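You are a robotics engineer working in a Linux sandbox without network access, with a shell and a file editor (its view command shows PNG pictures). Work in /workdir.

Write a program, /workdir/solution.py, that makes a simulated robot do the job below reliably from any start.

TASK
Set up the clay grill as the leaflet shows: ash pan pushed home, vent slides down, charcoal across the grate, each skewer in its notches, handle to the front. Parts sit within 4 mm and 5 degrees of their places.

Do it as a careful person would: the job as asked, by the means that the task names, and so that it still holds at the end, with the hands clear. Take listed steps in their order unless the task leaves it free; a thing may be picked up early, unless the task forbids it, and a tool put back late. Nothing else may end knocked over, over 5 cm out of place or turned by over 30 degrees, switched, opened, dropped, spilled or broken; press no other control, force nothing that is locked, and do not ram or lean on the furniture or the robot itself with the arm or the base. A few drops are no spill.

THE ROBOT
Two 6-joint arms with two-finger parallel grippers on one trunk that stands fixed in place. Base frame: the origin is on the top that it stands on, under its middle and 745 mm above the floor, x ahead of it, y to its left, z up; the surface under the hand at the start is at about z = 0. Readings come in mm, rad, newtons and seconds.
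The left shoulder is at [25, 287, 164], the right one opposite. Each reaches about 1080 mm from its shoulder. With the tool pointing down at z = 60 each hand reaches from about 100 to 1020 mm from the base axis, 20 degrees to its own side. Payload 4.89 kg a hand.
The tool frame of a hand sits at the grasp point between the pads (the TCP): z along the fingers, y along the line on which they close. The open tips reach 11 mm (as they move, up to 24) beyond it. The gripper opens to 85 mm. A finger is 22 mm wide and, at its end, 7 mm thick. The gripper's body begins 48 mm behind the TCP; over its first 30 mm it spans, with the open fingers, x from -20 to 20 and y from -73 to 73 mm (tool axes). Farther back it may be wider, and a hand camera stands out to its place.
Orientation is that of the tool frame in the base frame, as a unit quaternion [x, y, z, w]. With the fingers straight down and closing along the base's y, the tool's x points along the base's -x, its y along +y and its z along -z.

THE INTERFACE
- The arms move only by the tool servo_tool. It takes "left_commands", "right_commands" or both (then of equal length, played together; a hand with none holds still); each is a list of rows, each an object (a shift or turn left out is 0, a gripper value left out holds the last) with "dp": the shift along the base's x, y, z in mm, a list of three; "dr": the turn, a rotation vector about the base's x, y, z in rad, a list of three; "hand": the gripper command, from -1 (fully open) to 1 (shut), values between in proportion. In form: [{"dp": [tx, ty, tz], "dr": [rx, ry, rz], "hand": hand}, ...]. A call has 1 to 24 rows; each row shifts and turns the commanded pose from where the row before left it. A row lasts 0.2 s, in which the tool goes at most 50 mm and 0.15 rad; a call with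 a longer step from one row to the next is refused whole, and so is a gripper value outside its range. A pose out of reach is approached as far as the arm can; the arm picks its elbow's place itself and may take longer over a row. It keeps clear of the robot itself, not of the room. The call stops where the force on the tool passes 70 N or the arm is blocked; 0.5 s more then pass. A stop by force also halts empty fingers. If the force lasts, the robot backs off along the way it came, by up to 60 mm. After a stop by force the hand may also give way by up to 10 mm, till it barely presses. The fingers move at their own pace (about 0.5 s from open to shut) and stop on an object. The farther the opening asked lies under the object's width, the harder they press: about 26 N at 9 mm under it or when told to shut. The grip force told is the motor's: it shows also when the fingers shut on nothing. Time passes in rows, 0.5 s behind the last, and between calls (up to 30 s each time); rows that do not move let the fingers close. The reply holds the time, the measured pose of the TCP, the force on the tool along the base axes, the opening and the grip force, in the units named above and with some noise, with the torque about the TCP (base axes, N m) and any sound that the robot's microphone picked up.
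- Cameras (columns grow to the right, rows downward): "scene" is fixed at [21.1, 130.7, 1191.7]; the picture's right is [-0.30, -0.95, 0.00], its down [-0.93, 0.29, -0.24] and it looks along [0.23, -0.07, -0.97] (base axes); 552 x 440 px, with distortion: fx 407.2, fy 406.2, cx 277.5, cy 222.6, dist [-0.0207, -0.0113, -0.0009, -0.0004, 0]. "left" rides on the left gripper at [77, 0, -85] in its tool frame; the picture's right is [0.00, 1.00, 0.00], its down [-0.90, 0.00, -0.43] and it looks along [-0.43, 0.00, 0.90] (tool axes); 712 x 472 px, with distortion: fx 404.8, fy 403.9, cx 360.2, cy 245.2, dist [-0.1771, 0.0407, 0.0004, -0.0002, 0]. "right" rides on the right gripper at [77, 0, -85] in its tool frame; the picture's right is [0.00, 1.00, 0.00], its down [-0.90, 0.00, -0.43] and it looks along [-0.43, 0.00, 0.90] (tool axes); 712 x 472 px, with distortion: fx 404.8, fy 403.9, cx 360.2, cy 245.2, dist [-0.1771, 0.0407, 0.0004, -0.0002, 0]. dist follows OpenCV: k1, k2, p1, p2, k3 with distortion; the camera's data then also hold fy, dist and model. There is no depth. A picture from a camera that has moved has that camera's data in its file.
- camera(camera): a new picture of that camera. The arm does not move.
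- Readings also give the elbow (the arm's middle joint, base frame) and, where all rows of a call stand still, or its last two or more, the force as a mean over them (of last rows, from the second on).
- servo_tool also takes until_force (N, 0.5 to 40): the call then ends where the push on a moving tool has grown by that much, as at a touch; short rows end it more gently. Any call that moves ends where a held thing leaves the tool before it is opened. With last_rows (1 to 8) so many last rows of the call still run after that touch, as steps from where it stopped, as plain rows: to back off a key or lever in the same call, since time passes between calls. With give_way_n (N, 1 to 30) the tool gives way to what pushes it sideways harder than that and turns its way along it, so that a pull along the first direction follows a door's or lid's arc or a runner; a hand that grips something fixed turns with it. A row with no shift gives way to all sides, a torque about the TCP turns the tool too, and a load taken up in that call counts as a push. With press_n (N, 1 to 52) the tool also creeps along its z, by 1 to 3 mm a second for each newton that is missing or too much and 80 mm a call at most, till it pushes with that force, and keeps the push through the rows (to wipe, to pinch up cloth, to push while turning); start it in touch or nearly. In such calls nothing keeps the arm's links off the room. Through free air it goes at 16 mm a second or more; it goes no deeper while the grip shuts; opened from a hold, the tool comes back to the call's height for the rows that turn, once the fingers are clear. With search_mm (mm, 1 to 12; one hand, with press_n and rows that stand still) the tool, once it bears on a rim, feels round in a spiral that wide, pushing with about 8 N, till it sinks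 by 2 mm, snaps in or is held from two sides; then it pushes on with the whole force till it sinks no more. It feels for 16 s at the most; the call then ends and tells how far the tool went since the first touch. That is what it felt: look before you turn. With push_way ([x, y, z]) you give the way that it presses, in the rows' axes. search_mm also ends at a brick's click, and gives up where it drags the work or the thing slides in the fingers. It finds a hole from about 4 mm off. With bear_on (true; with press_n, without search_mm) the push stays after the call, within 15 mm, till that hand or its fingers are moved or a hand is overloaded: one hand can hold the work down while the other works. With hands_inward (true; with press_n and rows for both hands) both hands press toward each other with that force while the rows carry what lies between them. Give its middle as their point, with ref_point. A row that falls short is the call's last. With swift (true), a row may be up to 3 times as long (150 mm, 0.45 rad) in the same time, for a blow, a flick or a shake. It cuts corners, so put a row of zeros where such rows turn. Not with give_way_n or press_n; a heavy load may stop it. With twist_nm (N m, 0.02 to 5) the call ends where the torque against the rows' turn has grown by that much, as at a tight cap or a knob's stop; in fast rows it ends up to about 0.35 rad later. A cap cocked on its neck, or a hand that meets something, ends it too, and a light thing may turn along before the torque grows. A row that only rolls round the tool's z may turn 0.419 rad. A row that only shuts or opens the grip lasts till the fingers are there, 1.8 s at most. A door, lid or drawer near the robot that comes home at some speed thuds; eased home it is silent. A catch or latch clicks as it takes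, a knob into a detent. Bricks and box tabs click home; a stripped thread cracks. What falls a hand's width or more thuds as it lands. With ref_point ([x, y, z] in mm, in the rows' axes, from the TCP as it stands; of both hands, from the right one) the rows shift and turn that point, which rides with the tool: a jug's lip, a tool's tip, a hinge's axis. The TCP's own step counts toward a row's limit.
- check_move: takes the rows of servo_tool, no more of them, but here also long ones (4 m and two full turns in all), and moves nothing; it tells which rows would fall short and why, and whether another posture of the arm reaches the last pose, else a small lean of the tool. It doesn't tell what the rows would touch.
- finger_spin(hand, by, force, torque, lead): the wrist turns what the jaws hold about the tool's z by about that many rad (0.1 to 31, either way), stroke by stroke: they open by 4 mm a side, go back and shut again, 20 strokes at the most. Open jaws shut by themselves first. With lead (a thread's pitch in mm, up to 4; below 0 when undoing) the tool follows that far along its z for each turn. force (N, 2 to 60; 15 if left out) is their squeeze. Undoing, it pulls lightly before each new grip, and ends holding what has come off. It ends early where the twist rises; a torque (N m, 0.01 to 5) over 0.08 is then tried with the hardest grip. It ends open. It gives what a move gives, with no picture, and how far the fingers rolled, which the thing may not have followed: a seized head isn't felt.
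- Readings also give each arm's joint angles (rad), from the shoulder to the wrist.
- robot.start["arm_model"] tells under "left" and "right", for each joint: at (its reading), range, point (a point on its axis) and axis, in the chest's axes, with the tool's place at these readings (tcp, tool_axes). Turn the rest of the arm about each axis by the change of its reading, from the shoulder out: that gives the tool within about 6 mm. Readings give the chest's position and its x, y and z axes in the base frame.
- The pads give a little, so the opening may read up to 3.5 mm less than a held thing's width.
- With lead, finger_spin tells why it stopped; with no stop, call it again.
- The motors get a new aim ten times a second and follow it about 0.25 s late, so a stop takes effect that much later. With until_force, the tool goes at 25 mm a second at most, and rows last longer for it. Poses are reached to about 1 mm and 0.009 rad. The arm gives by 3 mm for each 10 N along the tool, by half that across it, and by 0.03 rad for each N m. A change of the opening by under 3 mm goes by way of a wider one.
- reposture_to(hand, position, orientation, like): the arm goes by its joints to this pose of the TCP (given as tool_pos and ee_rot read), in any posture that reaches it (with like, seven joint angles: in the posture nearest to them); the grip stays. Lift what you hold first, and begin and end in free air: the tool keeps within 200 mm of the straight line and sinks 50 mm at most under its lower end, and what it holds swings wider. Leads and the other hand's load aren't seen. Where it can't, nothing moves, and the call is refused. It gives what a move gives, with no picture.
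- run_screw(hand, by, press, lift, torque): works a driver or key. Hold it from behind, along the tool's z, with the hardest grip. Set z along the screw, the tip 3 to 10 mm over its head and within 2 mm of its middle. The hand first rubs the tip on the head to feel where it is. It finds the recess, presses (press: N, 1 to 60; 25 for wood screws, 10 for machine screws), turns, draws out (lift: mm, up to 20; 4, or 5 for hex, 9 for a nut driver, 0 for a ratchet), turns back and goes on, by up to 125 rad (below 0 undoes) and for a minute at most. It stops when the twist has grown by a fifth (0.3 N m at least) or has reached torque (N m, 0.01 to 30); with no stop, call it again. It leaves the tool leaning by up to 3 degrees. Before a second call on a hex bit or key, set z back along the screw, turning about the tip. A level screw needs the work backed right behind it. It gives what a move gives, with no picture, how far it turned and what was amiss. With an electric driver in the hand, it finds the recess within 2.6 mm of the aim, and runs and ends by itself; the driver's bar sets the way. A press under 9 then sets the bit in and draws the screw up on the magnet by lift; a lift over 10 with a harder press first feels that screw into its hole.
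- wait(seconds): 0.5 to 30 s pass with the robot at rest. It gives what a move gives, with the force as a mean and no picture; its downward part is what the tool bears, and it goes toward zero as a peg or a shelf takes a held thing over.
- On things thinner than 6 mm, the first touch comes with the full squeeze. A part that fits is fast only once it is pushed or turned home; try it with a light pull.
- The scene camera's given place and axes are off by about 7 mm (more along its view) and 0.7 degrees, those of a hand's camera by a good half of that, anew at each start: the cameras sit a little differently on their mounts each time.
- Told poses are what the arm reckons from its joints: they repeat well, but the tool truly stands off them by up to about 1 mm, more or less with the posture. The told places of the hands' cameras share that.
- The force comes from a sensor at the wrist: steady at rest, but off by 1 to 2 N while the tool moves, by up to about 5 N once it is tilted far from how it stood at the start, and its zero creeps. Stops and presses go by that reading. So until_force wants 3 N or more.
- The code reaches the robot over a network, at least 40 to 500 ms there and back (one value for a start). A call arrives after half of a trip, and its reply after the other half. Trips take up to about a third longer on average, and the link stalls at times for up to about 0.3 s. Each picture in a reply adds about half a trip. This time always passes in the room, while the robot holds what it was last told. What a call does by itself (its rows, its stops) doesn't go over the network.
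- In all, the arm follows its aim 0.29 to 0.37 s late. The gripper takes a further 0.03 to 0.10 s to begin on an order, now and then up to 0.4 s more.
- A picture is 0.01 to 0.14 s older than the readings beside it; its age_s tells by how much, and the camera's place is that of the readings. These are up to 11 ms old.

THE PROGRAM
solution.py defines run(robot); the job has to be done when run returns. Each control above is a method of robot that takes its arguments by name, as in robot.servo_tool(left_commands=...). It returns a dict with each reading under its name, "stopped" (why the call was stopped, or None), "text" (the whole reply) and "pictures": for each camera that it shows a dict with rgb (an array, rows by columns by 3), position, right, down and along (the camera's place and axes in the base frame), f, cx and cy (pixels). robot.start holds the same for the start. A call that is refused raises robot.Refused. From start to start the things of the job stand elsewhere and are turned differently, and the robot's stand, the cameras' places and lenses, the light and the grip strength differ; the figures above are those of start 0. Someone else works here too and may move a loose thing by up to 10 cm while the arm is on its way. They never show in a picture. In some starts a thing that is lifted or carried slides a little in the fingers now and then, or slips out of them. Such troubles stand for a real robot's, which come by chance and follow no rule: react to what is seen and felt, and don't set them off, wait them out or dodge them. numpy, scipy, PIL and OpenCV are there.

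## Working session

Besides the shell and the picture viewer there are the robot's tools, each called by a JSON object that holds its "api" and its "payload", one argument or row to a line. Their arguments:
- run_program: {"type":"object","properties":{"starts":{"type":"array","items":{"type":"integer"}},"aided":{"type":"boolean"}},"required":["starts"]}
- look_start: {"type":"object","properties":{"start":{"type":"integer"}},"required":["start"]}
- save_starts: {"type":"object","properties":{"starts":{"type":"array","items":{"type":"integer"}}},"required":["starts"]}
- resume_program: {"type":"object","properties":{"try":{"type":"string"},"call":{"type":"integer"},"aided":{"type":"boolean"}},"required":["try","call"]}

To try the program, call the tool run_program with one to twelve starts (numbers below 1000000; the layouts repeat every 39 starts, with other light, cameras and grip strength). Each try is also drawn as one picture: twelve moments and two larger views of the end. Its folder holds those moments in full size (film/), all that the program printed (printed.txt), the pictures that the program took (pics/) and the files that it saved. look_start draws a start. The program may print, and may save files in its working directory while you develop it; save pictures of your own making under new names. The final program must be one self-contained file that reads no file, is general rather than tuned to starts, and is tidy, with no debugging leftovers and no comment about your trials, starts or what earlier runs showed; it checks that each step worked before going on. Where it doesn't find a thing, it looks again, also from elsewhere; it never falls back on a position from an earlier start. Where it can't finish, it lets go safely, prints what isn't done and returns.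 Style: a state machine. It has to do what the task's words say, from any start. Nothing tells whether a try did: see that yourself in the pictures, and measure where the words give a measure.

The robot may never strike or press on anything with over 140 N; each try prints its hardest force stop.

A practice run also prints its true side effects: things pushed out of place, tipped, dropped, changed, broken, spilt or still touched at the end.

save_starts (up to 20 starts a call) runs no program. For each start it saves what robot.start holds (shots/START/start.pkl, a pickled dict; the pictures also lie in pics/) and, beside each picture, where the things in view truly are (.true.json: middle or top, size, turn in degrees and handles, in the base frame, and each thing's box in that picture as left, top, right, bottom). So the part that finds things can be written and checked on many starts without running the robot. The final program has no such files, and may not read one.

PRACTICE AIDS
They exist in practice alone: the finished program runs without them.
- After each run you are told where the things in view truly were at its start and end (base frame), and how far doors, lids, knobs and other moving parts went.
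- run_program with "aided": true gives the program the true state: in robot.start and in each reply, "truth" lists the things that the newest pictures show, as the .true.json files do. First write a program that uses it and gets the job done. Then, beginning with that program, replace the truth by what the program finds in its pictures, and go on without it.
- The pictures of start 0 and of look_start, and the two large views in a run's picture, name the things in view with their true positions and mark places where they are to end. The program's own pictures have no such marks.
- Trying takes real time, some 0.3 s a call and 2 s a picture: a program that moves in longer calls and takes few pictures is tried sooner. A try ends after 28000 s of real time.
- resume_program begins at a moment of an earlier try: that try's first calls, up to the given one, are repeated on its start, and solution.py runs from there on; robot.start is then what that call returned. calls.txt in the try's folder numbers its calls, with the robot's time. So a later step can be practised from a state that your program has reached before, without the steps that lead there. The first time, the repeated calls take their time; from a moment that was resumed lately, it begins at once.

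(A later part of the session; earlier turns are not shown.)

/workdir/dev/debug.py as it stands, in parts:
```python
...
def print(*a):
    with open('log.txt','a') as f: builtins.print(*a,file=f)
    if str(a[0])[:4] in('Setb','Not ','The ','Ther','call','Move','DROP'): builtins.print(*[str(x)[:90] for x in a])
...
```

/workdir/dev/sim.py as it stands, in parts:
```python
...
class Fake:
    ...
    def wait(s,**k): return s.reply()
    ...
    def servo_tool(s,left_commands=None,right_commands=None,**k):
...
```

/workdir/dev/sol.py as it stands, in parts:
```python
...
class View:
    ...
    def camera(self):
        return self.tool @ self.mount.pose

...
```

```bash
cd /workdir; grep -n -A200 "PLAN log" runs/026_start29/log.txt | cut -c1-230 | grep -v "fit v.*grill s=0.9" | tail -n +18 | head -70
```

```text
89-    fit v[52] log s=0.98 last=[0.98, 141.28] d=[-0.5 -0.5  0.1] r=[0.  0.  0.2] vs truth [-0.5 -0.3 -0.1] yaw 0.2 tilt 0.0/0
90-    fit v[52, 53] log s=0.99 last=[0.98, 144.0] d=[-0.   0.1  0.1] r=[0. 0. 0.] vs truth [-0.5 -0.2  0. ] yaw 0.3 tilt 0.0/0
91-    gap 40.8 34.6
92-    fit v[54] log held s=0.93 last=[0.93, 100.0] d=[ 1.1 -0.2  0.3] r=[-0.   0.7  0. ] vs truth [0.3 0.2 0.6] yaw 0.2 tilt 0.9/0
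94-    seated off [ 0.3 -0.5  3.1] [-0.2  0.   0.3] squeeze 34.9 tries 0
96-    fit v[55, 56] log s=0.94 last=[0.92, 135.75] d=[-0.4 -0.2  0.2] r=[-0.2  0.1  0.4] vs truth [-0.1  0.1  0. ] yaw -0.1 tilt 0.2/0
97-    VERIFY right log [ 0.2 -0.4  0.2] [-0.1 -0.2  0.4]
98:[277 t=676] PLAN log at [ 241.8 -431.5   17.3] -> [ 280.  -415.8] left lean 30 x [ 0.  1. -0.] open 45.6 cost 10.6 cpu 1.5
99-    fit v[57] log s=0.98 last=[0.98, 139.06] d=[-0.6  0.6  0.1] r=[ 0.  0. -0.] vs truth [-0.8  0.1 -0.6] yaw 0.5 tilt 0.0/0
100-    fit v[57, 58] log s=0.97 last=[0.95, 139.54] d=[0.5 0.  0.4] r=[ 0.  0. -0.] vs truth [-0.3  0.1 -0.2] yaw 0.4 tilt 0.0/0
101-      stop: stopped in row 4 (left hand): the held thing left the tool; the commanded pose is now the measured one [ 0.9 -1.2  1.3] at [-38.1 -15.8  21.4] [-0.4 -0.1 -6.6] []
102-Setback: the left hand stopped on its way: stopped in row 4 (left hand): the held thing left the tool; the commanded pose is now the measured one
103-   MOVED sight_grill charcoal log [223.0, -437.0, 18.0] -158.0 tilt 60
105-[296 t=725] sight_grill up to v59 [] ['log']
107-    fit v[60, 61, 62, 63] log s=0.99 last=[0.98, 120.76] d=[-0.  -0.  -0.1] r=[0. 0. 0.] vs truth [-0.2 -0.9 -0.3] yaw 0.6 tilt 0.0/60
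108-    fit v[60, 61, 62, 63] ash pan s=0.98 last=[0.96, 74.6] d=[ 0.2  0.5 -0.3] r=[ 0.  -0.3 -0.1] vs truth [1.7 0.3 0.3] yaw 0.4 tilt 0.6/0
109-    fit v[60, 61, 62, 63] vent slide s=0.00 last=[0.0, 0.0] d=[0. 0. 0.] r=[0. 0. 0.] vs truth [ 0.8 -0.5 -0.5] yaw 0.6 tilt 0.1/1
110-    fit v[60, 61, 62, 63] vent slide s=0.00 last=[0.0, 0.0] d=[0. 0. 0.] r=[-0. -0.  0.] vs truth [ 0.2  1.1 -0.9] yaw 0.7 tilt 0.2/2
111-    fit v[60, 61, 62, 63] grate s=0.91 last=[0.88, 40.0] d=[-0.5 -0.3 -0. ] r=[ 0.1 -0.1 -0.1] vs truth [-0.4  0.6  0.8] yaw 0.5 tilt 0.1/0
112-    fit v[60, 61, 62, 63] log s=0.95 last=[0.0, 0.0] d=[-0.5  0.4  0.2] r=[ 0.1  0.1 -0.2] vs truth [-0.9  0.1  0.6] yaw 0.2 tilt 0.1/0
113-    fit v[60, 61, 62, 63] log s=0.93 last=[0.81, 27.96] d=[-0.6 -0.  -0. ] r=[ 0.  -0.1 -0. ] vs truth [-0.2  0.7 -0. ] yaw -0.1 tilt 0.2/0
114-[310 t=757] inspect up to v63 ['log vs truth [-0.2 -0.9 -0.3] yaw 0.6 tilt 0.0/60'] []
115-   found [('log', 223, -438, 23)] cpu 2.5
116:[310 t=757] PLAN log at [ 222.8 -437.9   17.7] -> [ 280.  -455.8] right lean 30 x [ 0.  1. -0.] open 45.6 cost 10.5 cpu 1.5
117-    fit v[64] log s=0.98 last=[0.98, 139.32] d=[-0.2  0.1  0.2] r=[ 0.  0. -0.] vs truth [-0.3 -0.8 -0.1] yaw 0.5 tilt 0.0/60
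118-    fit v[64, 65] log s=0.98 last=[0.96, 138.77] d=[0.3 0.1 0.2] r=[0. 0. 0.] vs truth [-0.1 -0.8  0.1] yaw 0.5 tilt 0.0/60
119-    gap 35.5 34.6
120-      stop: stopped in row 12 (right hand): touch [ 0.3 -1.   0.3] at [-0.6  0.1  1.2] [0.1 0.  0. ] []
121-    seated off [-0.6  0.1  1.2] [0.1 0.  0. ] squeeze 34.7 tries 0
122-   MOVED sight_grill charcoal log [280.0, -456.0, 18.0] -150.0 tilt 60
124-[329 t=795] sight_grill up to v66 [] []
125:[329 t=795] PLAN log at [ 280.  -455.8   17.8] -> middle log right lean 10 x [0.  1.  0.2] open 63 cost 5.1 cpu 0.4
126-    fit v[67] log s=0.98 last=[0.98, 172.38] d=[-0.8 -0.8  0.1] r=[ 0.   0.  -0.1] vs truth [-0.8 -0.6 -0.1] yaw -0.1 tilt 0.0/60
127-    fit v[67, 68] log s=0.99 last=[0.98, 150.19] d=[ 0.3 -0.   0.8] r=[ 0.  0. -0.] vs truth [-0.5 -0.6  0.8] yaw -0.1 tilt 0.0/60
128-    gap 38.5 32.0
129-    fit v[69] log held s=0.83 last=[0.83, 147.12] d=[ 4.   1.1 -3. ] r=[-0.2 -7.9 -1.8] vs truth [-3.4 -0.2  9. ] yaw 3.2 tilt 7.9/47
131-    fit v[70] log held s=0.90 last=[0.9, 159.49] d=[ 5.5 -0.4  0.1] r=[ 0.1  2.5 -0.2] vs truth [-6.8 -0.6 11.2] yaw 11.7 tilt 2.4/46
133-    fit v[71] log held s=0.88 last=[0.88, 167.28] d=[ 6.3  0.5 -3.8] r=[-0.3  2.6 -0.3] vs truth [-12.6   0.7  15.7] yaw 9.4 tilt 2.7/46
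135-      stop: stopped in row 3 (right hand): touch [-0.2  0.  -1.1] at [ 0.4 -0.4 69.8] [-0.   0.2  0.1] []
136-    not seated, try 1
137-    fit v[72] log held s=0.86 last=[0.86, 178.32] d=[4.7 1.  3.8] r=[-0.2  2.8 -0.2] vs truth [-18.9   1.3  13.1] yaw 4.5 tilt 2.9/45
139-Setback: the log has slid too far in the fingers
140-      stop: stopped in row 5 (right hand): touch [ 0.3 -0.9  1.4] at [-0.3  0.1 14.1] [-0.2  0.2 -0.2] []
141-    seated off [-0.3  0.1 14.1] [-0.2  0.2 -0.2] squeeze 30.5 tries 0
142-   MOVED sight_grill charcoal log [593.0, -435.0, 18.0] 176.0 tilt 60
144-[362 t=853] sight_grill up to v73 [] []
145:[362 t=853] PLAN log at [ 600.  -415.8   17.8] -> middle log right lean 20 x [0.  0.9 0.3] open 63 cost 7.8 cpu 0.4
146-    fit v[74] log s=0.68 last=[0.68, 137.42] d=[2.1 0.3 0.1] r=[0.  0.  0.2] vs truth [ 9.1 19.5 -0.1] yaw 4.2 tilt 0.0/60
147-    fit v[74, 75] log s=0.65 last=[0.61, 146.8] d=[-0.1  0.1 -0.1] r=[ 0.  0. -0.] vs truth [ 9.  19.6 -0.2] yaw 4.2 tilt 0.0/60
148-    gap 38.0 30.7
149-    fit v[76] log held s=0.84 last=[0.84, 154.9] d=[ 2.8 -1.2  8.1] r=[-0.2  2.4 -0.1] vs truth [-23.2  -2.3  -1.1] yaw 2.6 tilt 2.6/45
151-    fit v[77] log held s=0.85 last=[0.85, 157.01] d=[2.7 1.1 1.9] r=[-0.6  1.3  1.4] vs truth [-26.9  -0.9  -4.4] yaw -1.0 tilt 1.6/45
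153-    fit v[78] log held s=0.85 last=[0.85, 157.63] d=[ 6.4  0.2 -2. ] r=[-0.3  2.6  0.1] vs truth [-31.7  -2.2  -0.1] yaw -2.6 tilt 2.7/45
155-      stop: stopped in row 9 (right hand): touch [ 0.2  0.4 -0.5] at [-0.2 -0.9 48.4] [-0. -0. -0.] []
156-    not seated, try 1
157-    fit v[79] log held s=0.88 last=[0.88, 160.78] d=[ 5.6 -0.3  2.1] r=[ 0.   2.6 -0.3] vs truth [-37.9  -2.7  -3.1] yaw -7.4 tilt 2.8/44
159-    fit v[80] log held s=0.87 last=[0.87, 167.29] d=[ 6.2  1.  -1.3] r=[-0.7  2.6  0.1] vs truth [-43.7  -2.   -1.9] yaw -10.7 tilt 3.0/45
161-    fit v[81] log held s=0.87 last=[0.87, 179.99] d=[2.3 1.9 5.3] r=[-0.2  1.4 -0.3] vs truth [-46.5   0.   -9.3] yaw -12.4 tilt 1.7/45
162-    fit v[81] grill s=0.80 last=[0.8, 263.0] d=[0.1 0.5 0. ] r=[ 0.  0. -0.] vs truth [-0.3  0.3  5.5] yaw 0.5 tilt 0.0/0
163-      stop: stopped in row 11 (right hand): touch [-0.1  0.4  1. ] at [ 0.1  0.6 42.6] [-0.  -0.2  0.1] []
164-    not seated, try 2
165-    fit v[82] log held s=0.88 last=[0.88, 179.58] d=[ 5.7 -0.4 -2.9] r=[-0.2  2.5 -0.1] vs truth [-51.8  -1.1  -6.6] yaw -13.4 tilt 2.8/45
166-    fit v[82] grill s=0.83 last=[0.83, 260.0] d=[-0.1  1.1  0. ] r=[0. 0. 0.] vs truth [-0.4  1.4  5.5] yaw 0.5 tilt 0.0/0
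167-    fit v[83] log held s=0.88 last=[0.88, 184.66] d=[ 5.9  0.6 -6.7] r=[-0.4  2.7 -0.1] vs truth [-56.8   0.   -2.1] yaw -15.5 tilt 2.7/46
168-    fit v[83] grill s=0.69 last=[0.69, 271.0] d=[ 0.1 -0.4  0. ] r=[ 0.  0. -0.] vs truth [-0.3  1.   5.5] yaw 0.5 tilt 0.0/0
169-    fit v[84] log held s=0.88 last=[0.88, 193.38] d=[ 5.   0.3 -3. ] r=[ 0.   2.6 -0.1] vs truth [-60.8  -0.2  -1.6] yaw -17.4 tilt 2.8/46
170-    fit v[84] grill s=0.69 last=[0.69, 259.0] d=[ 0.1 -0.4  0. ] r=[ 0.  0. -0.] vs truth [-0.3  1.   5.5] yaw 0.5 tilt 0.0/0
171-      stop: stopped in row 7 (right hand): touch [-0.3  0.2  0.7] at [ 1.3  0.4 55.7] [-0.1  0.2  0.1] []
172-    not seated, try 3
173-    fit v[85] log held s=0.85 last=[0.85, 204.03] d=[ 5.1  0.9 -1.9] r=[-0.1  2.8  0.1] vs truth [-66.2   0.2  -1.7] yaw -18.6 tilt 2.8/47
```

```bash
cd /workdir && for r in 23 9 38 32 7; do echo == $r; grep -A10 "PLAN meatball" runs/026_start$r/log.txt | grep -E "PLAN|gap|held|seated|VERIFY" | cut -c1-170; sed -n '/suspects/,$p' runs/026_start$r/log.txt | grep -v second_look | cut -c1-170 | head -12; done; head -12 runs/026_start38/log.txt | cut -c1-200
```

```text
== 23
[352 t=665] PLAN meatball skewer at [ 442.5 -312.7   18. ] -> meatball skewer right lean 0 x [-0. -1. -0.] open 42 cost 4.5 cpu 0.8
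    gap 26.0 3.5
    fit v[80] meatball skewer held s=0.96 last=[0.96, 80.0] d=[-0.1 -0.  -0. ] r=[ 0.   0.2 -0. ] vs truth [-0.6 -0.6  1.5] yaw 0.5 tilt 0.3/1
    seated off [ 0.4 -0.7  1.2] [0.2 0.3 0.2] squeeze 3.6 tries 0
    VERIFY meatball skewer [0.3 0.  1.6] [0.2 0.  0.3]
    suspects ['right vent slide']
    fit v[86, 87] vent slide s=0.90 last=[0.9, 96.32] d=[-1.3 -0.   0.5] r=[0.1 0.  0.4] vs truth [ 0.1 -0.9 -0.5] yaw 0.2 tilt 0.3/2
    fit v[88, 89] ash pan s=0.98 last=[0.97, 124.6] d=[-0.6  1.1  0.1] r=[-0.1 -0.5 -0.1] vs truth [1.1 0.7 0.1] yaw 0.0 tilt 0.6/0
    fit v[90, 91] vent slide s=0.91 last=[0.91, 96.54] d=[-1.3  0.1  0.6] r=[-0.2 -0.   0.3] vs truth [ 0.  -0.6 -0.3] yaw 0.2 tilt 0.1/2
    fit v[92, 93] vent slide s=0.92 last=[0.91, 95.89] d=[ 0.4  0.6 -0.2] r=[ 0.1 -0.1 -0.2] vs truth [-0.2  1.5  0.1] yaw 0.1 tilt 0.0/1
    fit v[94, 95] grate s=0.89 last=[0.86, 92.0] d=[-0.9  0.3 -0.4] r=[ 0.   0.2 -0.3] vs truth [-0.1  0.4 -0.6] yaw 0.1 tilt 0.3/0
    fit v[96, 97] log s=0.96 last=[0.95, 97.92] d=[-0.5  0.9 -0.2] r=[-0.1 -0.  -0.2] vs truth [-0.5  0.7 -0.6] yaw 0.2 tilt 0.7/0
    fit v[98, 99] log s=0.93 last=[0.9, 88.97] d=[-1.7 -0.3 -0.6] r=[ 0.1  0.1 -0.4] vs truth [ 0.  -0.7 -0.2] yaw -0.2 tilt 0.2/0
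    fit v[100, 101] log s=0.89 last=[0.8, 98.27] d=[-1.2  0.5 -0. ] r=[ 0.1  0.1 -0.1] vs truth [-0.8  0.4 -0.5] yaw 0.4 tilt 0.3/0
The grill is set up.
calls 427 pics 101 time 799.2 cpu 64.93279977
== 9
[358 t=684] PLAN meatball skewer at [ 445.8 -382.6   18. ] -> meatball skewer right lean 0 x [-0. -1. -0.] open 42 cost 4.6 cpu 0.7
    gap 26.0 1.7
    fit v[80] meatball skewer held s=0.90 last=[0.9, 80.0] d=[ 0.2  0.  -0. ] r=[ 0.   0.6 -0.2] vs truth [-0.3  0.4  1.9] yaw 0.2 tilt 0.8/0
    seated off [0.1 0.  0.3] [-0.1  0.2 -0.1] squeeze 1.2 tries 0
    VERIFY meatball skewer [0.6 1.  0.8] [0.1 0.1 0.2]
    suspects ['ash pan']
    fit v[86, 87] ash pan s=0.98 last=[0.96, 74.07] d=[ 0.4  0.1 -0.1] r=[ 0.1 -0.5  0. ] vs truth [ 0.9  0.3 -0.2] yaw 0.2 tilt 0.6/0
    fit v[88, 89] ash pan s=0.97 last=[0.96, 74.0] d=[ 0.4  0.  -0.2] r=[-0.  -0.4 -0. ] vs truth [ 0.9  0.2 -0.3] yaw 0.2 tilt 0.5/0
    fit v[90, 91] vent slide s=0.93 last=[0.92, 98.42] d=[-0.  -0.5  0.6] r=[-0.1  0.1 -0.1] vs truth [ 0.5  0.1 -0.1] yaw 0.2 tilt 0.2/2
    fit v[92, 93] vent slide s=0.90 last=[0.91, 99.92] d=[0.5 1.  0.1] r=[ 0.1  0.  -0.5] vs truth [ 0.3  1.  -0.4] yaw 0.0 tilt 0.1/2
    fit v[94, 95] grate s=0.91 last=[0.87, 102.0] d=[ 0.1  0.3 -0.4] r=[ 0.3 -0.2 -0.2] vs truth [ 0.1  0.7 -0.3] yaw -0.1 tilt 0.3/0
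    fit v[96, 97] log s=0.96 last=[0.93, 135.47] d=[ 0.2  1.4 -0. ] r=[-0.1  0.1 -0. ] vs truth [-0.1  0.4 -0.3] yaw -0.0 tilt 0.3/0
    fit v[98, 99] log s=0.90 last=[0.94, 102.79] d=[-0.   0.8 -0.1] r=[-0.1 -0.   0.1] vs truth [-0.6 -0.  -0.4] yaw -0.1 tilt 0.2/0
    fit v[100, 101] log s=0.97 last=[0.95, 98.61] d=[-0.4 -0.  -0.4] r=[ 0.1  0.  -0. ] vs truth [ 0.2  0.3 -0.6] yaw 0.1 tilt 0.4/0
The grill is set up.
calls 431 pics 101 time 808.7 cpu 59.058286264
== 38
[365 t=666] PLAN meatball skewer at [ 465.1 -550.2   18. ] -> meatball skewer right lean 0 x [-0.  1. -0.] open 42 cost 5.0 cpu 0.6
    gap 25.9 3.2
    fit v[82] meatball skewer held s=0.95 last=[0.95, 90.0] d=[-0.   0.1 -0.5] r=[-0.1  0.5  0.1] vs truth [-0.6  0.2  1.9] yaw -0.3 tilt 0.4/0
    seated off [-0.5 -0.6  1.6] [-0.3  0.2 -0. ] squeeze 2.9 tries 0
    VERIFY meatball skewer [ 0.7 -1.   0.9] [ 0. -0. -0.]
    suspects ['ash pan', 'right log', 'middle log']
    fit v[88, 89] ash pan s=0.98 last=[0.97, 123.86] d=[ 0.3 -2.2 -0.2] r=[0.1 0.5 0.3] vs truth [-0.5  0.8 -0.1] yaw 0.0 tilt 0.8/0
    fit v[90, 91] log s=0.94 last=[0.91, 88.05] d=[ 0.8 -2.7 -0.6] r=[ 0.2 -0.1 -0. ] vs truth [ 0.   0.4 -0.5] yaw -0.4 tilt 0.2/0
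    fit v[92, 93] log s=0.89 last=[0.85, 97.36] d=[ 0.9 -0.2 -0.1] r=[-0.1 -0.1  0.5] vs truth [0.1 2.3 0. ] yaw 0.0 tilt 0.3/0
    fit v[94, 95] ash pan s=0.98 last=[0.97, 123.2] d=[ 0.2 -2.3 -0.1] r=[0.  0.6 0.2] vs truth [-0.6  0.8 -0. ] yaw 0.0 tilt 0.8/0
    fit v[96, 97] vent slide s=0.85 last=[0.9, 96.71] d=[-0.3 -1.3  2.3] r=[-0.5 -0.9  0.4] vs truth [-0.9  2.1  1.5] yaw 0.3 tilt 0.9/2
    fit v[98, 99] vent slide s=0.90 last=[0.89, 95.37] d=[ 1.3 -0.7 -0.3] r=[-0.2  0.   0.1] vs truth [ 0.2 -0.4  0. ] yaw -0.1 tilt 0.0/1
Moved: the left vent slide lies 4 mm and 0 degrees off its place
    fit v[100, 101] grate s=0.88 last=[0.87, 177.42] d=[ 1.7 -2.2 -0.7] r=[0.2 0.1 0.4] vs truth [ 0.8  0.6 -0.5] yaw -0.0 tilt 0.0/0
    fit v[102, 103] log s=0.89 last=[0.86, 75.16] d=[ 1.   0.6 -0.2] r=[-0.1 -0.2  0.3] vs truth [ 0.5  3.5 -0.3] yaw -0.1 tilt 0.3/0
    fit v[104, 105] log s=0.95 last=[0.91, 87.05] d=[ 0.7 -2.5 -0.2] r=[ 0.2 -0.1  0.1] vs truth [-0.1  0.6 -0.1] yaw -0.3 tilt 0.2/0
    fit v[106, 107] log s=0.84 last=[0.81, 97.43] d=[ 0.9  0.1 -0.1] r=[0.1 0.1 0.3] vs truth [ 0.2  2.5 -0. ] yaw -0.1 tilt 0.3/0
== 32
[332 t=771] PLAN meatball skewer at [ 475.9 -414.1   18. ] -> meatball skewer right lean 0 x [-0. -1. -0.] open 42 cost 4.5 cpu 0.8
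      stop: stopped in row 1 (right hand): the held thing left the tool; the commanded pose is now the measured one [ 0.  -0.5 -0.2] at  []
    gap 26.0 1.8
    fit v[78] meatball skewer held s=0.94 last=[0.94, 82.0] d=[1.1 0.1 0.1] r=[ 0.2  0.1 -0.1] vs truth [-0.8 -0.1  0.6] yaw 0.3 tilt 0.1/1
    seated off [0.2 0.9 0.5] [0.1 0.2 0.4] squeeze 2.1 tries 0
    suspects ['right vent slide', 'left vent slide']
    fit v[84, 85] vent slide s=0.91 last=[0.9, 95.7] d=[ 0.2 -0.1  0.3] r=[0.  0.  0.2] vs truth [-0.4 -0.5  0. ] yaw -0.0 tilt 0.4/1
    fit v[86, 87] vent slide s=0.91 last=[0.87, 95.16] d=[-0.2 -0.2 -0.7] r=[0.  0.1 0.1] vs truth [ 0.1  0.7 -0.4] yaw -0.2 tilt 0.2/2
    fit v[88, 89] ash pan s=0.96 last=[0.96, 122.97] d=[ 0.4  0.4 -0.3] r=[ 0.  -0.5  0.1] vs truth [ 0.5 -0.3  0.3] yaw 0.0 tilt 0.6/0
    fit v[90, 91] vent slide s=0.87 last=[0.92, 95.69] d=[-0.   0.3  0.2] r=[0.  0.1 0.3] vs truth [-0.7 -0.1 -0. ] yaw 0.1 tilt 0.4/1
    fit v[92, 93] vent slide s=0.91 last=[0.87, 94.83] d=[-0.  -0.6 -1. ] r=[ 0.1 -0.1  0.2] vs truth [ 0.2  0.3 -0.7] yaw -0.1 tilt 0.2/2
    fit v[94, 95] grate s=0.92 last=[0.88, 87.0] d=[ 0.6 -1.4  0.3] r=[0.1 0.1 0. ] vs truth [ 0.  -0.7  0.2] yaw 0.2 tilt 0.1/0
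    fit v[96, 97] log s=0.97 last=[0.96, 131.26] d=[ 0.1 -1.   0.2] r=[ 0.2 -0.5 -0. ] vs truth [ 0.7 -0.5 -0.7] yaw -0.3 tilt 0.6/0
    fit v[98, 99] log s=0.89 last=[0.88, 97.73] d=[-0.   0.8  0.2] r=[ 0.1 -0.2  0.5] vs truth [-0.1  1.7 -0.1] yaw 0.4 tilt 0.5/0
    fit v[100, 101] log s=0.93 last=[0.89, 132.02] d=[-0.7 -0.7 -0.5] r=[-0.1 -0.3  0.1] vs truth [-0.2 -0.7 -0.8] yaw 0.0 tilt 0.3/0
The grill is set up.
calls 410 pics 101 time 945.6 cpu 55.48107269
== 7
[380 t=740] PLAN meatball skewer at [ 442.3 -262.4   18. ] -> meatball skewer right lean 0 x [-0. -1. -0.] open 42 cost 4.6 cpu 0.8
    gap 25.9 2.5
    fit v[87] meatball skewer held s=0.94 last=[0.94, 82.0] d=[-0.1  0.   0. ] r=[ 0.   0.1 -0.1] vs truth [ 0.4 -0.   0.1] yaw -0.1 tilt 0.3/0
    seated off [ 0.3  0.4 -0.7] [ 0.3 -0.   0.1] squeeze 2.5 tries 0
    VERIFY meatball skewer [0.5 0.  0.5] [ 0.2 -0.2  0.1]
    suspects ['ash pan', 'right vent slide', 'left vent slide', 'middle log']
    fit v[93, 94] ash pan s=0.93 last=[0.92, 121.68] d=[-1.   0.8 -0.3] r=[ 0.1  0.6 -0.1] vs truth [0.2 0.1 0.8] yaw -0.2 tilt 1.0/0
    fit v[95, 96] vent slide s=0.92 last=[0.92, 90.12] d=[-0.3  0.7 -0.2] r=[-0.1  0.  -0. ] vs truth [ 0.5 -0.4 -0.3] yaw -0.3 tilt 0.1/2
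    fit v[97, 98] vent slide s=0.94 last=[0.93, 91.19] d=[ 0.5  0.9 -0.3] r=[ 0.1 -0.1 -0.3] vs truth [ 0.5  0.2 -1. ] yaw -0.2 tilt 0.2/2
    fit v[99, 100] log s=0.87 last=[0.83, 119.4] d=[-6.3 11.8 14.4] r=[-0.2  3.3  0.5] vs truth [-6.2 11.9 14.1] yaw 0.4 tilt 3.0/0
    fit v[101, 102] ash pan s=0.96 last=[0.96, 122.56] d=[-1.2  0.6 -0.4] r=[ 0.   0.6 -0.1] vs truth [-0.  -0.1  0.7] yaw -0.2 tilt 1.0/0
    fit v[103, 104] vent slide s=0.94 last=[0.92, 90.3] d=[-0.3  1.  -0.4] r=[ 0.1 -0.  -0.1] vs truth [ 0.4 -0.2 -0.4] yaw -0.3 tilt 0.3/2
    fit v[105, 106] vent slide s=0.94 last=[0.93, 90.89] d=[ 0.6  0.6 -0.3] r=[-0.1  0.2 -0.4] vs truth [ 0.6 -0.  -1. ] yaw -0.3 tilt 0.1/2
    fit v[107, 108] grate s=0.90 last=[0.92, 185.52] d=[-1.3  1.4  8. ] r=[ 3.5  0.6 -0.2] vs truth [-1.6  0.3  8.1] yaw 0.3 tilt 3.7/0
    fit v[109, 110] log s=0.89 last=[0.89, 132.62] d=[ 0.5 -0.9 -0.4] r=[-0.1 -0.3 -0.8] vs truth [ 0.6 -1.7 -0.2] yaw -0.8 tilt 0.6/0
    fit v[111, 112] log s=0.89 last=[0.91, 100.46] d=[ 0.4  0.7 -0.6] r=[-0.1 -0.1 -0.2] vs truth [ 0.2 -0.3 -0.7] yaw -0.4 tilt 0.6/0
    fit v[113, 114] log s=0.85 last=[0.78, 137.16] d=[-5.4 12.7 11.8] r=[3.4 2.6 0.1] vs truth [-5.2 12.8 11.5] yaw 0.0 tilt 4.3/0
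    fit v[1, 2, 3, 4, 5, 6, 7, 8, 9, 10, 11, 12, 13] leaflet s=0.76 last=[0.79, 67.94] d=[-1.  -1.2  0. ] r=[ 0.   0.  -0.5] vs truth [ 1.1  2.8 -0.7] yaw 0.3 tilt 0.0/0
   found [('rim fr', 415, 71, 76), ('ash pa', 266, -207, -61), ('grate', 188, 47, 116), ('log', 200, -681, 64), ('log', 255, -496, 21), ('log', 291, -594, 89), ('notche', 546, -10, 93), ('notche', 611
      stop: stopped in row 6 (right hand): touch [ 0.4  0.4 -0.4] at  []
Setback: the fingers have met something before the leaflet's edge
    fit v[14] grill s=0.99 last=[0.99, 299.0] d=[0.2 0.6 0. ] r=[0.  0.  0.1] vs truth [0.1 0.9 5. ] yaw 0.1 tilt 0.0/0
[39 t=103] sight_grill up to v14 [] []
   MOVED make_room leaflet [693.0, 22.0, 133.0] -91.0 tilt 0
    fit v[15, 16] leaflet s=0.83 last=[0.83, 190.0] d=[0.9 0.9 0. ] r=[0.  0.  0.5] vs truth [-0.6  1.5 -0.7] yaw -0.1 tilt 0.0/0
[49 t=120] make_room up to v16 [] []
[49 t=120] PLAN ash pan at [ 265.6 -207.4    0. ] -> [ 640.  -293.8] right lean 10 x [-0.   1.  -0.2] open 29.6 cost 11.4 cpu 4.0
    fit v[17] ash pan s=0.96 last=[0.96, 281.17] d=[ 1.1 -0.2  0.8] r=[0. 0. 0.] vs truth [0.8 0.5 0.8] yaw 0.6 tilt 0.0/0
    fit v[17, 18] ash pan s=0.97 last=[0.97, 264.61] d=[-0.  -0.1  0.3] r=[ 0.  0. -0.] vs truth [0.8 0.4 1.1] yaw 0.5 tilt 0.0/0
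```

```bash
cd /workdir && grep -h "log held" runs/0*/log.txt | grep -oE "tilt [0-9.]+/[0-9]+" | awk -F/ '{print $2}' | sort -n | uniq -c | tr '\n' ';'; echo; grep -hE "^    gap (3[4-9]|40\.[0-5])" runs/0*/log.txt | sort | uniq -c; cd dev; python3 rlib.py 026_start29 b 68 69 71 75 76 85; tail -12 ../runs/026_start29/log.txt | cut -c1-200
```

```text
     71 0;      6 1;      1 2;      2 3;      2 5;      2 6;      1 44;      7 45;      4 46;      2 47;      1 91;      1 92;      1 121;
      1     gap 35.5
      1     gap 35.5 32.1
      1     gap 35.5 34.6
      1     gap 35.5 35.2
      3     gap 35.6
      1     gap 35.7
      1     gap 38.0 30.7
      1     gap 38.5 32.0
    fit v[89, 90, 91, 92] log s=0.88 last=[0.86, 115.82] d=[  0.7 -10.8  18.9] r=[-2.   0.   0.2] vs truth [ 0.  -4.1 19. ] yaw 0.4 tilt 2.1/0
[424 t=958] inspect up to v92 ['log vs truth [ 0.4 -1.3 -0. ] yaw 0.0 tilt 0.0/60'] []
   found [('log', 589, -489, 170)] cpu 5.0
    fit v[93, 94] grate s=0.74 last=[0.65, 82.05] d=[ 2.  -9.9 -2.8] r=[-0.9  0.4 -0.4] vs truth [  1.9 -24.8  -1.9] yaw 0.3 tilt 1.1/0
[428 t=968] second_look up to v94 [] []
    fit v[95, 96] log s=0.82 last=[0.81, 181.26] d=[ 1.7  2.4 -0. ] r=[ 0.  -0.   0.2] vs truth [  1.6 -35.3   0.3] yaw 0.6 tilt 0.1/0
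[432 t=974] second_look up to v96 [] []
    fit v[97, 98] log s=0.83 last=[0.86, 190.14] d=[-2.5 16.3 14.4] r=[-2.4  1.   0.2] vs truth [-3.1 23.  14.4] yaw 0.4 tilt 2.8/0
[436 t=980] second_look up to v98 [] []
There is no way to bring the middle log to its place.
Not done: middle log, rim frame, back bar, front bar, dumpling skewer, leek skewer, meatball skewer
calls 437 pics 98 time 985.3 cpu 71.990583426
```

View /workdir/dev/a.png

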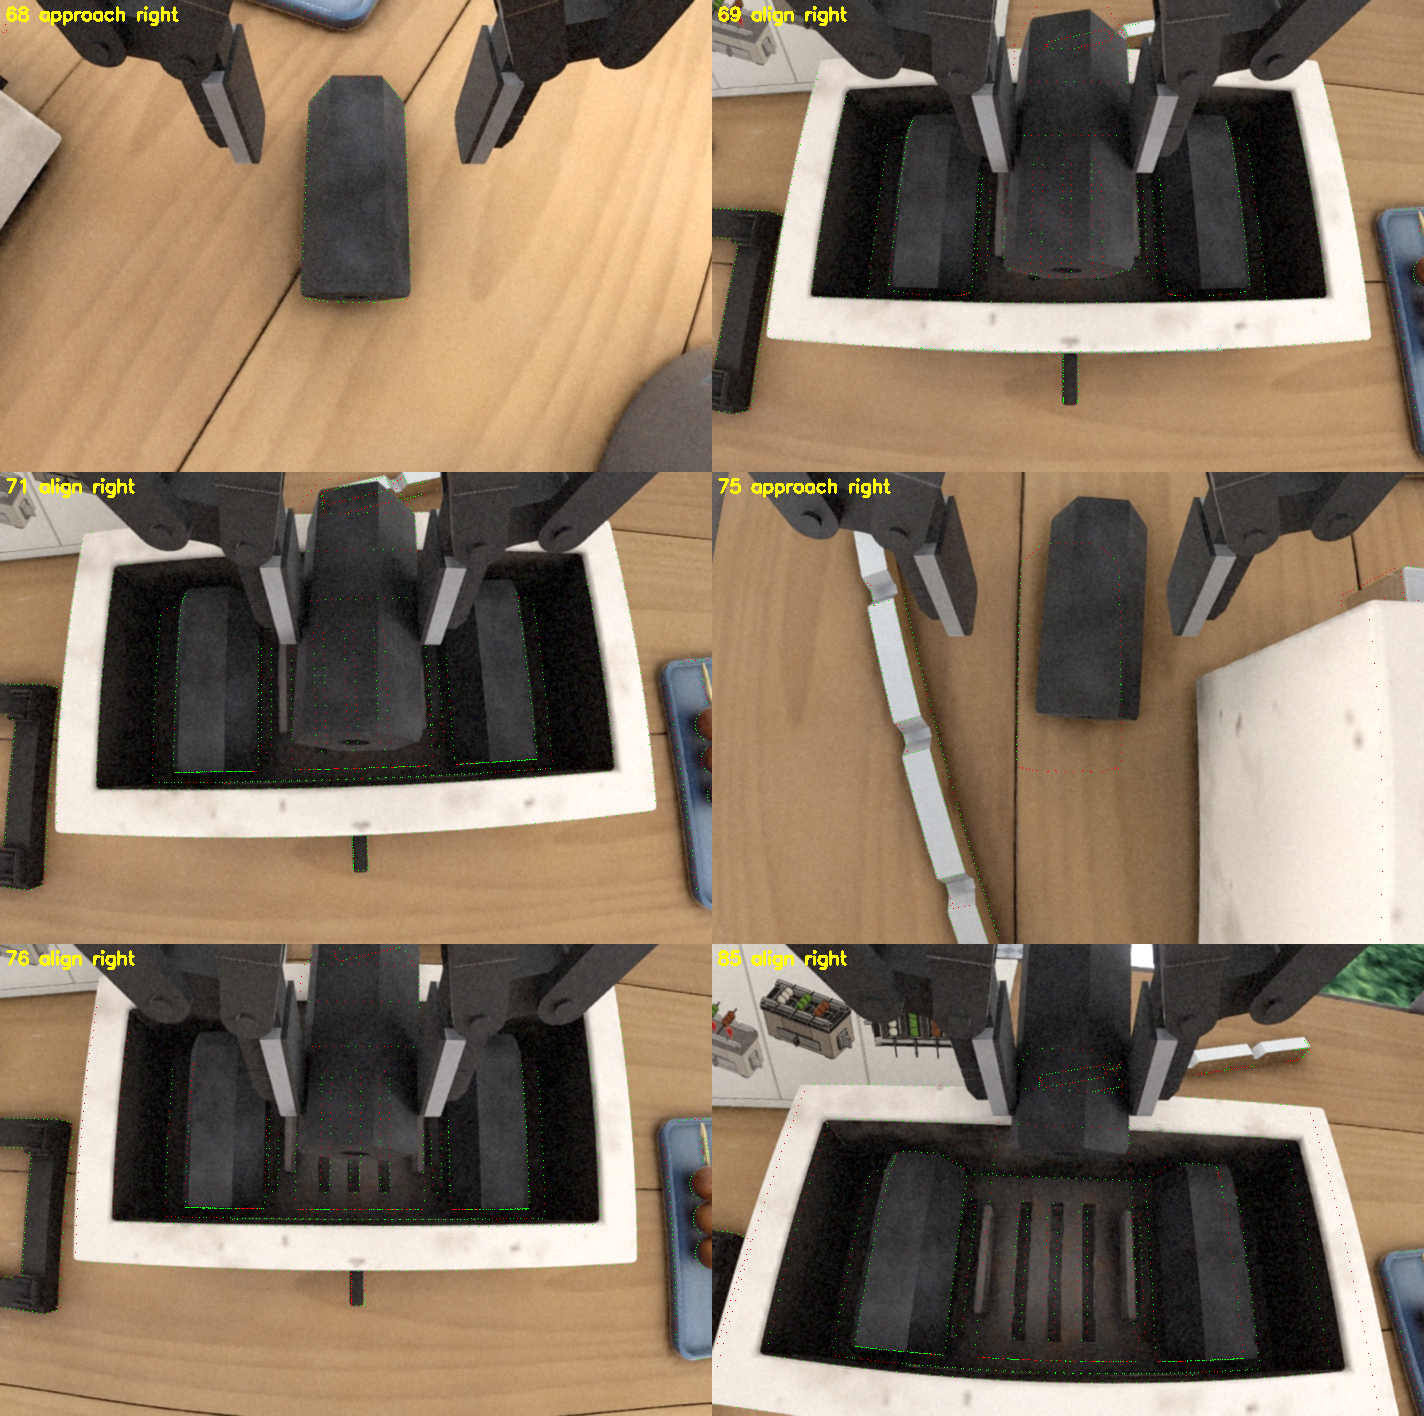

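```bash
cd /workdir && sed -n 329,342p runs/026_start29/calls.txt | tr '\n' ';'; cat > solution.py <<'E'
import numpy as np
def run(robot):
    def g(gap):
        r=robot.servo_tool(right_commands=[{"hand":1-2*gap/85}]);print('ask',gap,r['right_finger_gap'],r['right_grasp_force']);return r
    def pic(tag):
        r=robot.camera(camera='right');print(tag,[(t['centre'],t['yaw'],t['tilt']) for t in r['truth'] if 'log' in t['name'] and t['centre'][0]<400])
    def mv(*rows):
        r=robot.servo_tool(right_commands=[{"dp":list(d)} for d in rows]);print(r['stopped'],r['right_tool_pos'],r['right_finger_gap'],r['right_grasp_force']);return r
    print(robot.start['right_tool_pos'],robot.start['right_ee_rot'],robot.start['right_finger_gap'])
    for ask,dz in ((0,0),(0,0),(37,0),(0,-7),(37,0)):
        if dz: mv((0,0,dz))
        g(ask);pic('shut');r=robot.wait(seconds=2);print(r['right_finger_gap'])
        mv((0,0,10),(0,0,10));robot.wait(seconds=4);pic('up');mv((0,0,-10),(0,0,-10));g(63);pic('down')
E
```

```text
329 795.8 s camera;330 797.6 s servo_tool;331 801.2 s servo_tool;332 801.6 s camera;333 803.2 s servo_tool;334 804.6 s servo_tool;335 804.9 s camera;336 807.8 s servo_tool;337 809.8 s servo_tool;338 812.1 s servo_tool;339 814.4 s servo_tool;340 817.7 s servo_tool;341 818.1 s camera;342 820.1 s servo_tool;
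```

{"api": "resume_program", "payload": {
  "try": "026_start29",
  "call": 336,
  "aided": true
}}

```text
start 29: the program ran to its end; ended at 888 s after 46 calls; force stops 1, the hardest at 76 N; side effects: none; picture: runs/027_start29/film.png
truly, at the start (base frame, mm): clay grill middle [480.0, -286.0, 58.0], turned -89.0 degrees; ash pan middle [273.0, -270.0, 15.0], turned -104.0 degrees; fire grate middle [256.0, -44.0, 11.0], turned -102.0 degrees; charcoal log middle [242.0, -431.0, 18.0], turned -157.0 degrees; charcoal log middle [124.0, -540.0, 18.0], turned 134.0 degrees; charcoal log middle [204.0, -678.0, 18.0], turned -89.0 degrees; vent slide middle [330.0, -447.0, 22.0], turned -60.0 degrees; vent slide middle [432.0, -477.0, 22.0], turned 117.0 degrees; rim frame middle [425.0, 62.0, 13.0], turned -91.0 degrees; notched bar middle [551.0, 143.0, 8.0], turned 90.0 degrees; notched bar middle [666.0, -385.0, 8.0], turned -73.0 degrees; dumpling skewer middle [422.0, -609.0, 18.0], turned -85.0 degrees; leek skewer middle [438.0, -712.0, 12.0], turned -134.0 degrees; meatball skewer middle [417.0, -557.0, 18.0], turned -85.0 degrees; leaflet middle [699.0, -20.0, 133.0], turned -90.0 degrees
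truly, at the end (base frame, mm): clay grill middle [480.0, -286.0, 58.0], turned -89.0 degrees; ash pan middle [454.0, -288.0, 41.0], turned -89.0 degrees; fire grate middle [480.0, -286.0, 69.0], turned -89.0 degrees; charcoal log middle [297.0, -450.0, 18.0], turned -142.0 degrees; charcoal log middle [481.0, -353.0, 82.0], turned -88.0 degrees; charcoal log middle [478.0, -220.0, 82.0], turned 91.0 degrees; vent slide middle [484.0, -427.0, 52.0], turned -89.0 degrees; vent slide middle [476.0, -146.0, 52.0], turned 91.0 degrees; rim frame middle [425.0, 62.0, 13.0], turned -91.0 degrees; notched bar middle [551.0, 143.0, 8.0], turned 90.0 degrees; notched bar middle [666.0, -385.0, 8.0], turned -73.0 degrees; dumpling skewer middle [422.0, -609.0, 18.0], turned -85.0 degrees; leek skewer middle [438.0, -712.0, 12.0], turned -134.0 degrees; meatball skewer middle [417.0, -557.0, 18.0], turned -85.0 degrees; square dish middle [423.0, -609.0, 6.0], turned -85.0 degrees; pine panel middle [406.0, 450.0, 78.0], turned -90.0 degrees
[280.1, -459.1, 35.9] [0.497, 0.863, 0.045, -0.076] 63.2
ask 0 40.8 34.9
shut [([280.0, -457.0, 18.0], -150.0, 56)]
40.8
None [280.0, -458.7, 56.6] 38.5 35.1
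up [([280.0, -456.0, 34.0], -152.0, 47)]
None [280.6, -459.3, 42.0] 38.0 35.2
ask 63 62.8 0.0
down [([276.0, -459.0, 18.0], -151.0, 60)]
ask 0 36.5 34.7
shut [([280.0, -457.0, 18.0], -149.0, 60)]
36.0
None [280.7, -459.1, 58.9] 20.8 35.0
up [([279.0, -457.0, 18.0], -149.0, 60)]
stopped in row 2 (right hand): the force on the tool passed its limit at 76 N (the readings are from after the stop); the commanded pose is now the measured one [281.5, -459.8, 60.6] 0.0 25.3
ask 63 63.2 0.1
down [([282.0, -457.0, 18.0], -148.0, 60)]
ask 37 36.8 0.1
shut [([282.0, -457.0, 18.0], -148.0, 60)]
36.8
None [280.6, -458.8, 78.3] 37.2 0.0
up [([282.0, -457.0, 18.0], -148.0, 60)]
None [280.5, -458.7, 58.2] 36.8 0.1
ask 63 62.8 0.2
down [([282.0, -457.0, 18.0], -148.0, 60)]
None [280.6, -458.7, 51.5] 62.8 0.0
ask 0 26.8 35.2
shut [([280.0, -458.0, 18.0], -149.0, 60)]
26.8
stopped in row 2 (right hand): the held thing left the tool; the commanded pose is now the measured one [280.8, -458.6, 68.1] 0.0 25.5
up [([288.0, -454.0, 18.0], -142.0, 60)]
None [281.1, -459.0, 60.3] 0.0 25.0
ask 63 63.5 0.1
down [([296.0, -450.0, 18.0], -142.0, 60)]
ask 37 37.5 0.0
shut [([296.0, -450.0, 18.0], -142.0, 60)]
37.5
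None [280.7, -458.8, 68.0] 37.5 0.0
up [([296.0, -450.0, 18.0], -142.0, 60)]
None [283.8, -457.1, 57.3] 40.5 8.0
ask 63 62.8 0.0
down [([297.0, -450.0, 18.0], -142.0, 60)]
```

```bash
cd /workdir && wc -l dev/src/*.py && cat dev/build.sh
```

```text
   205 dev/src/10_geometry.py
   185 dev/src/20_shapes.py
   151 dev/src/30_arm.py
   237 dev/src/40_hand.py
   402 dev/src/50_vision.py
   163 dev/src/60_workshop.py
   325 dev/src/62_plan.py
   489 dev/src/70_job.py
  2157 total
#!/bin/bash
# usage: build.sh [extra files]  -> solution.py (and dev/sol.py for offline import)
cd /workdir
cat dev/src/*.py > dev/sol.py
cat dev/src/*.py "$@" > solution.py
python3 -m py_compile solution.py
```

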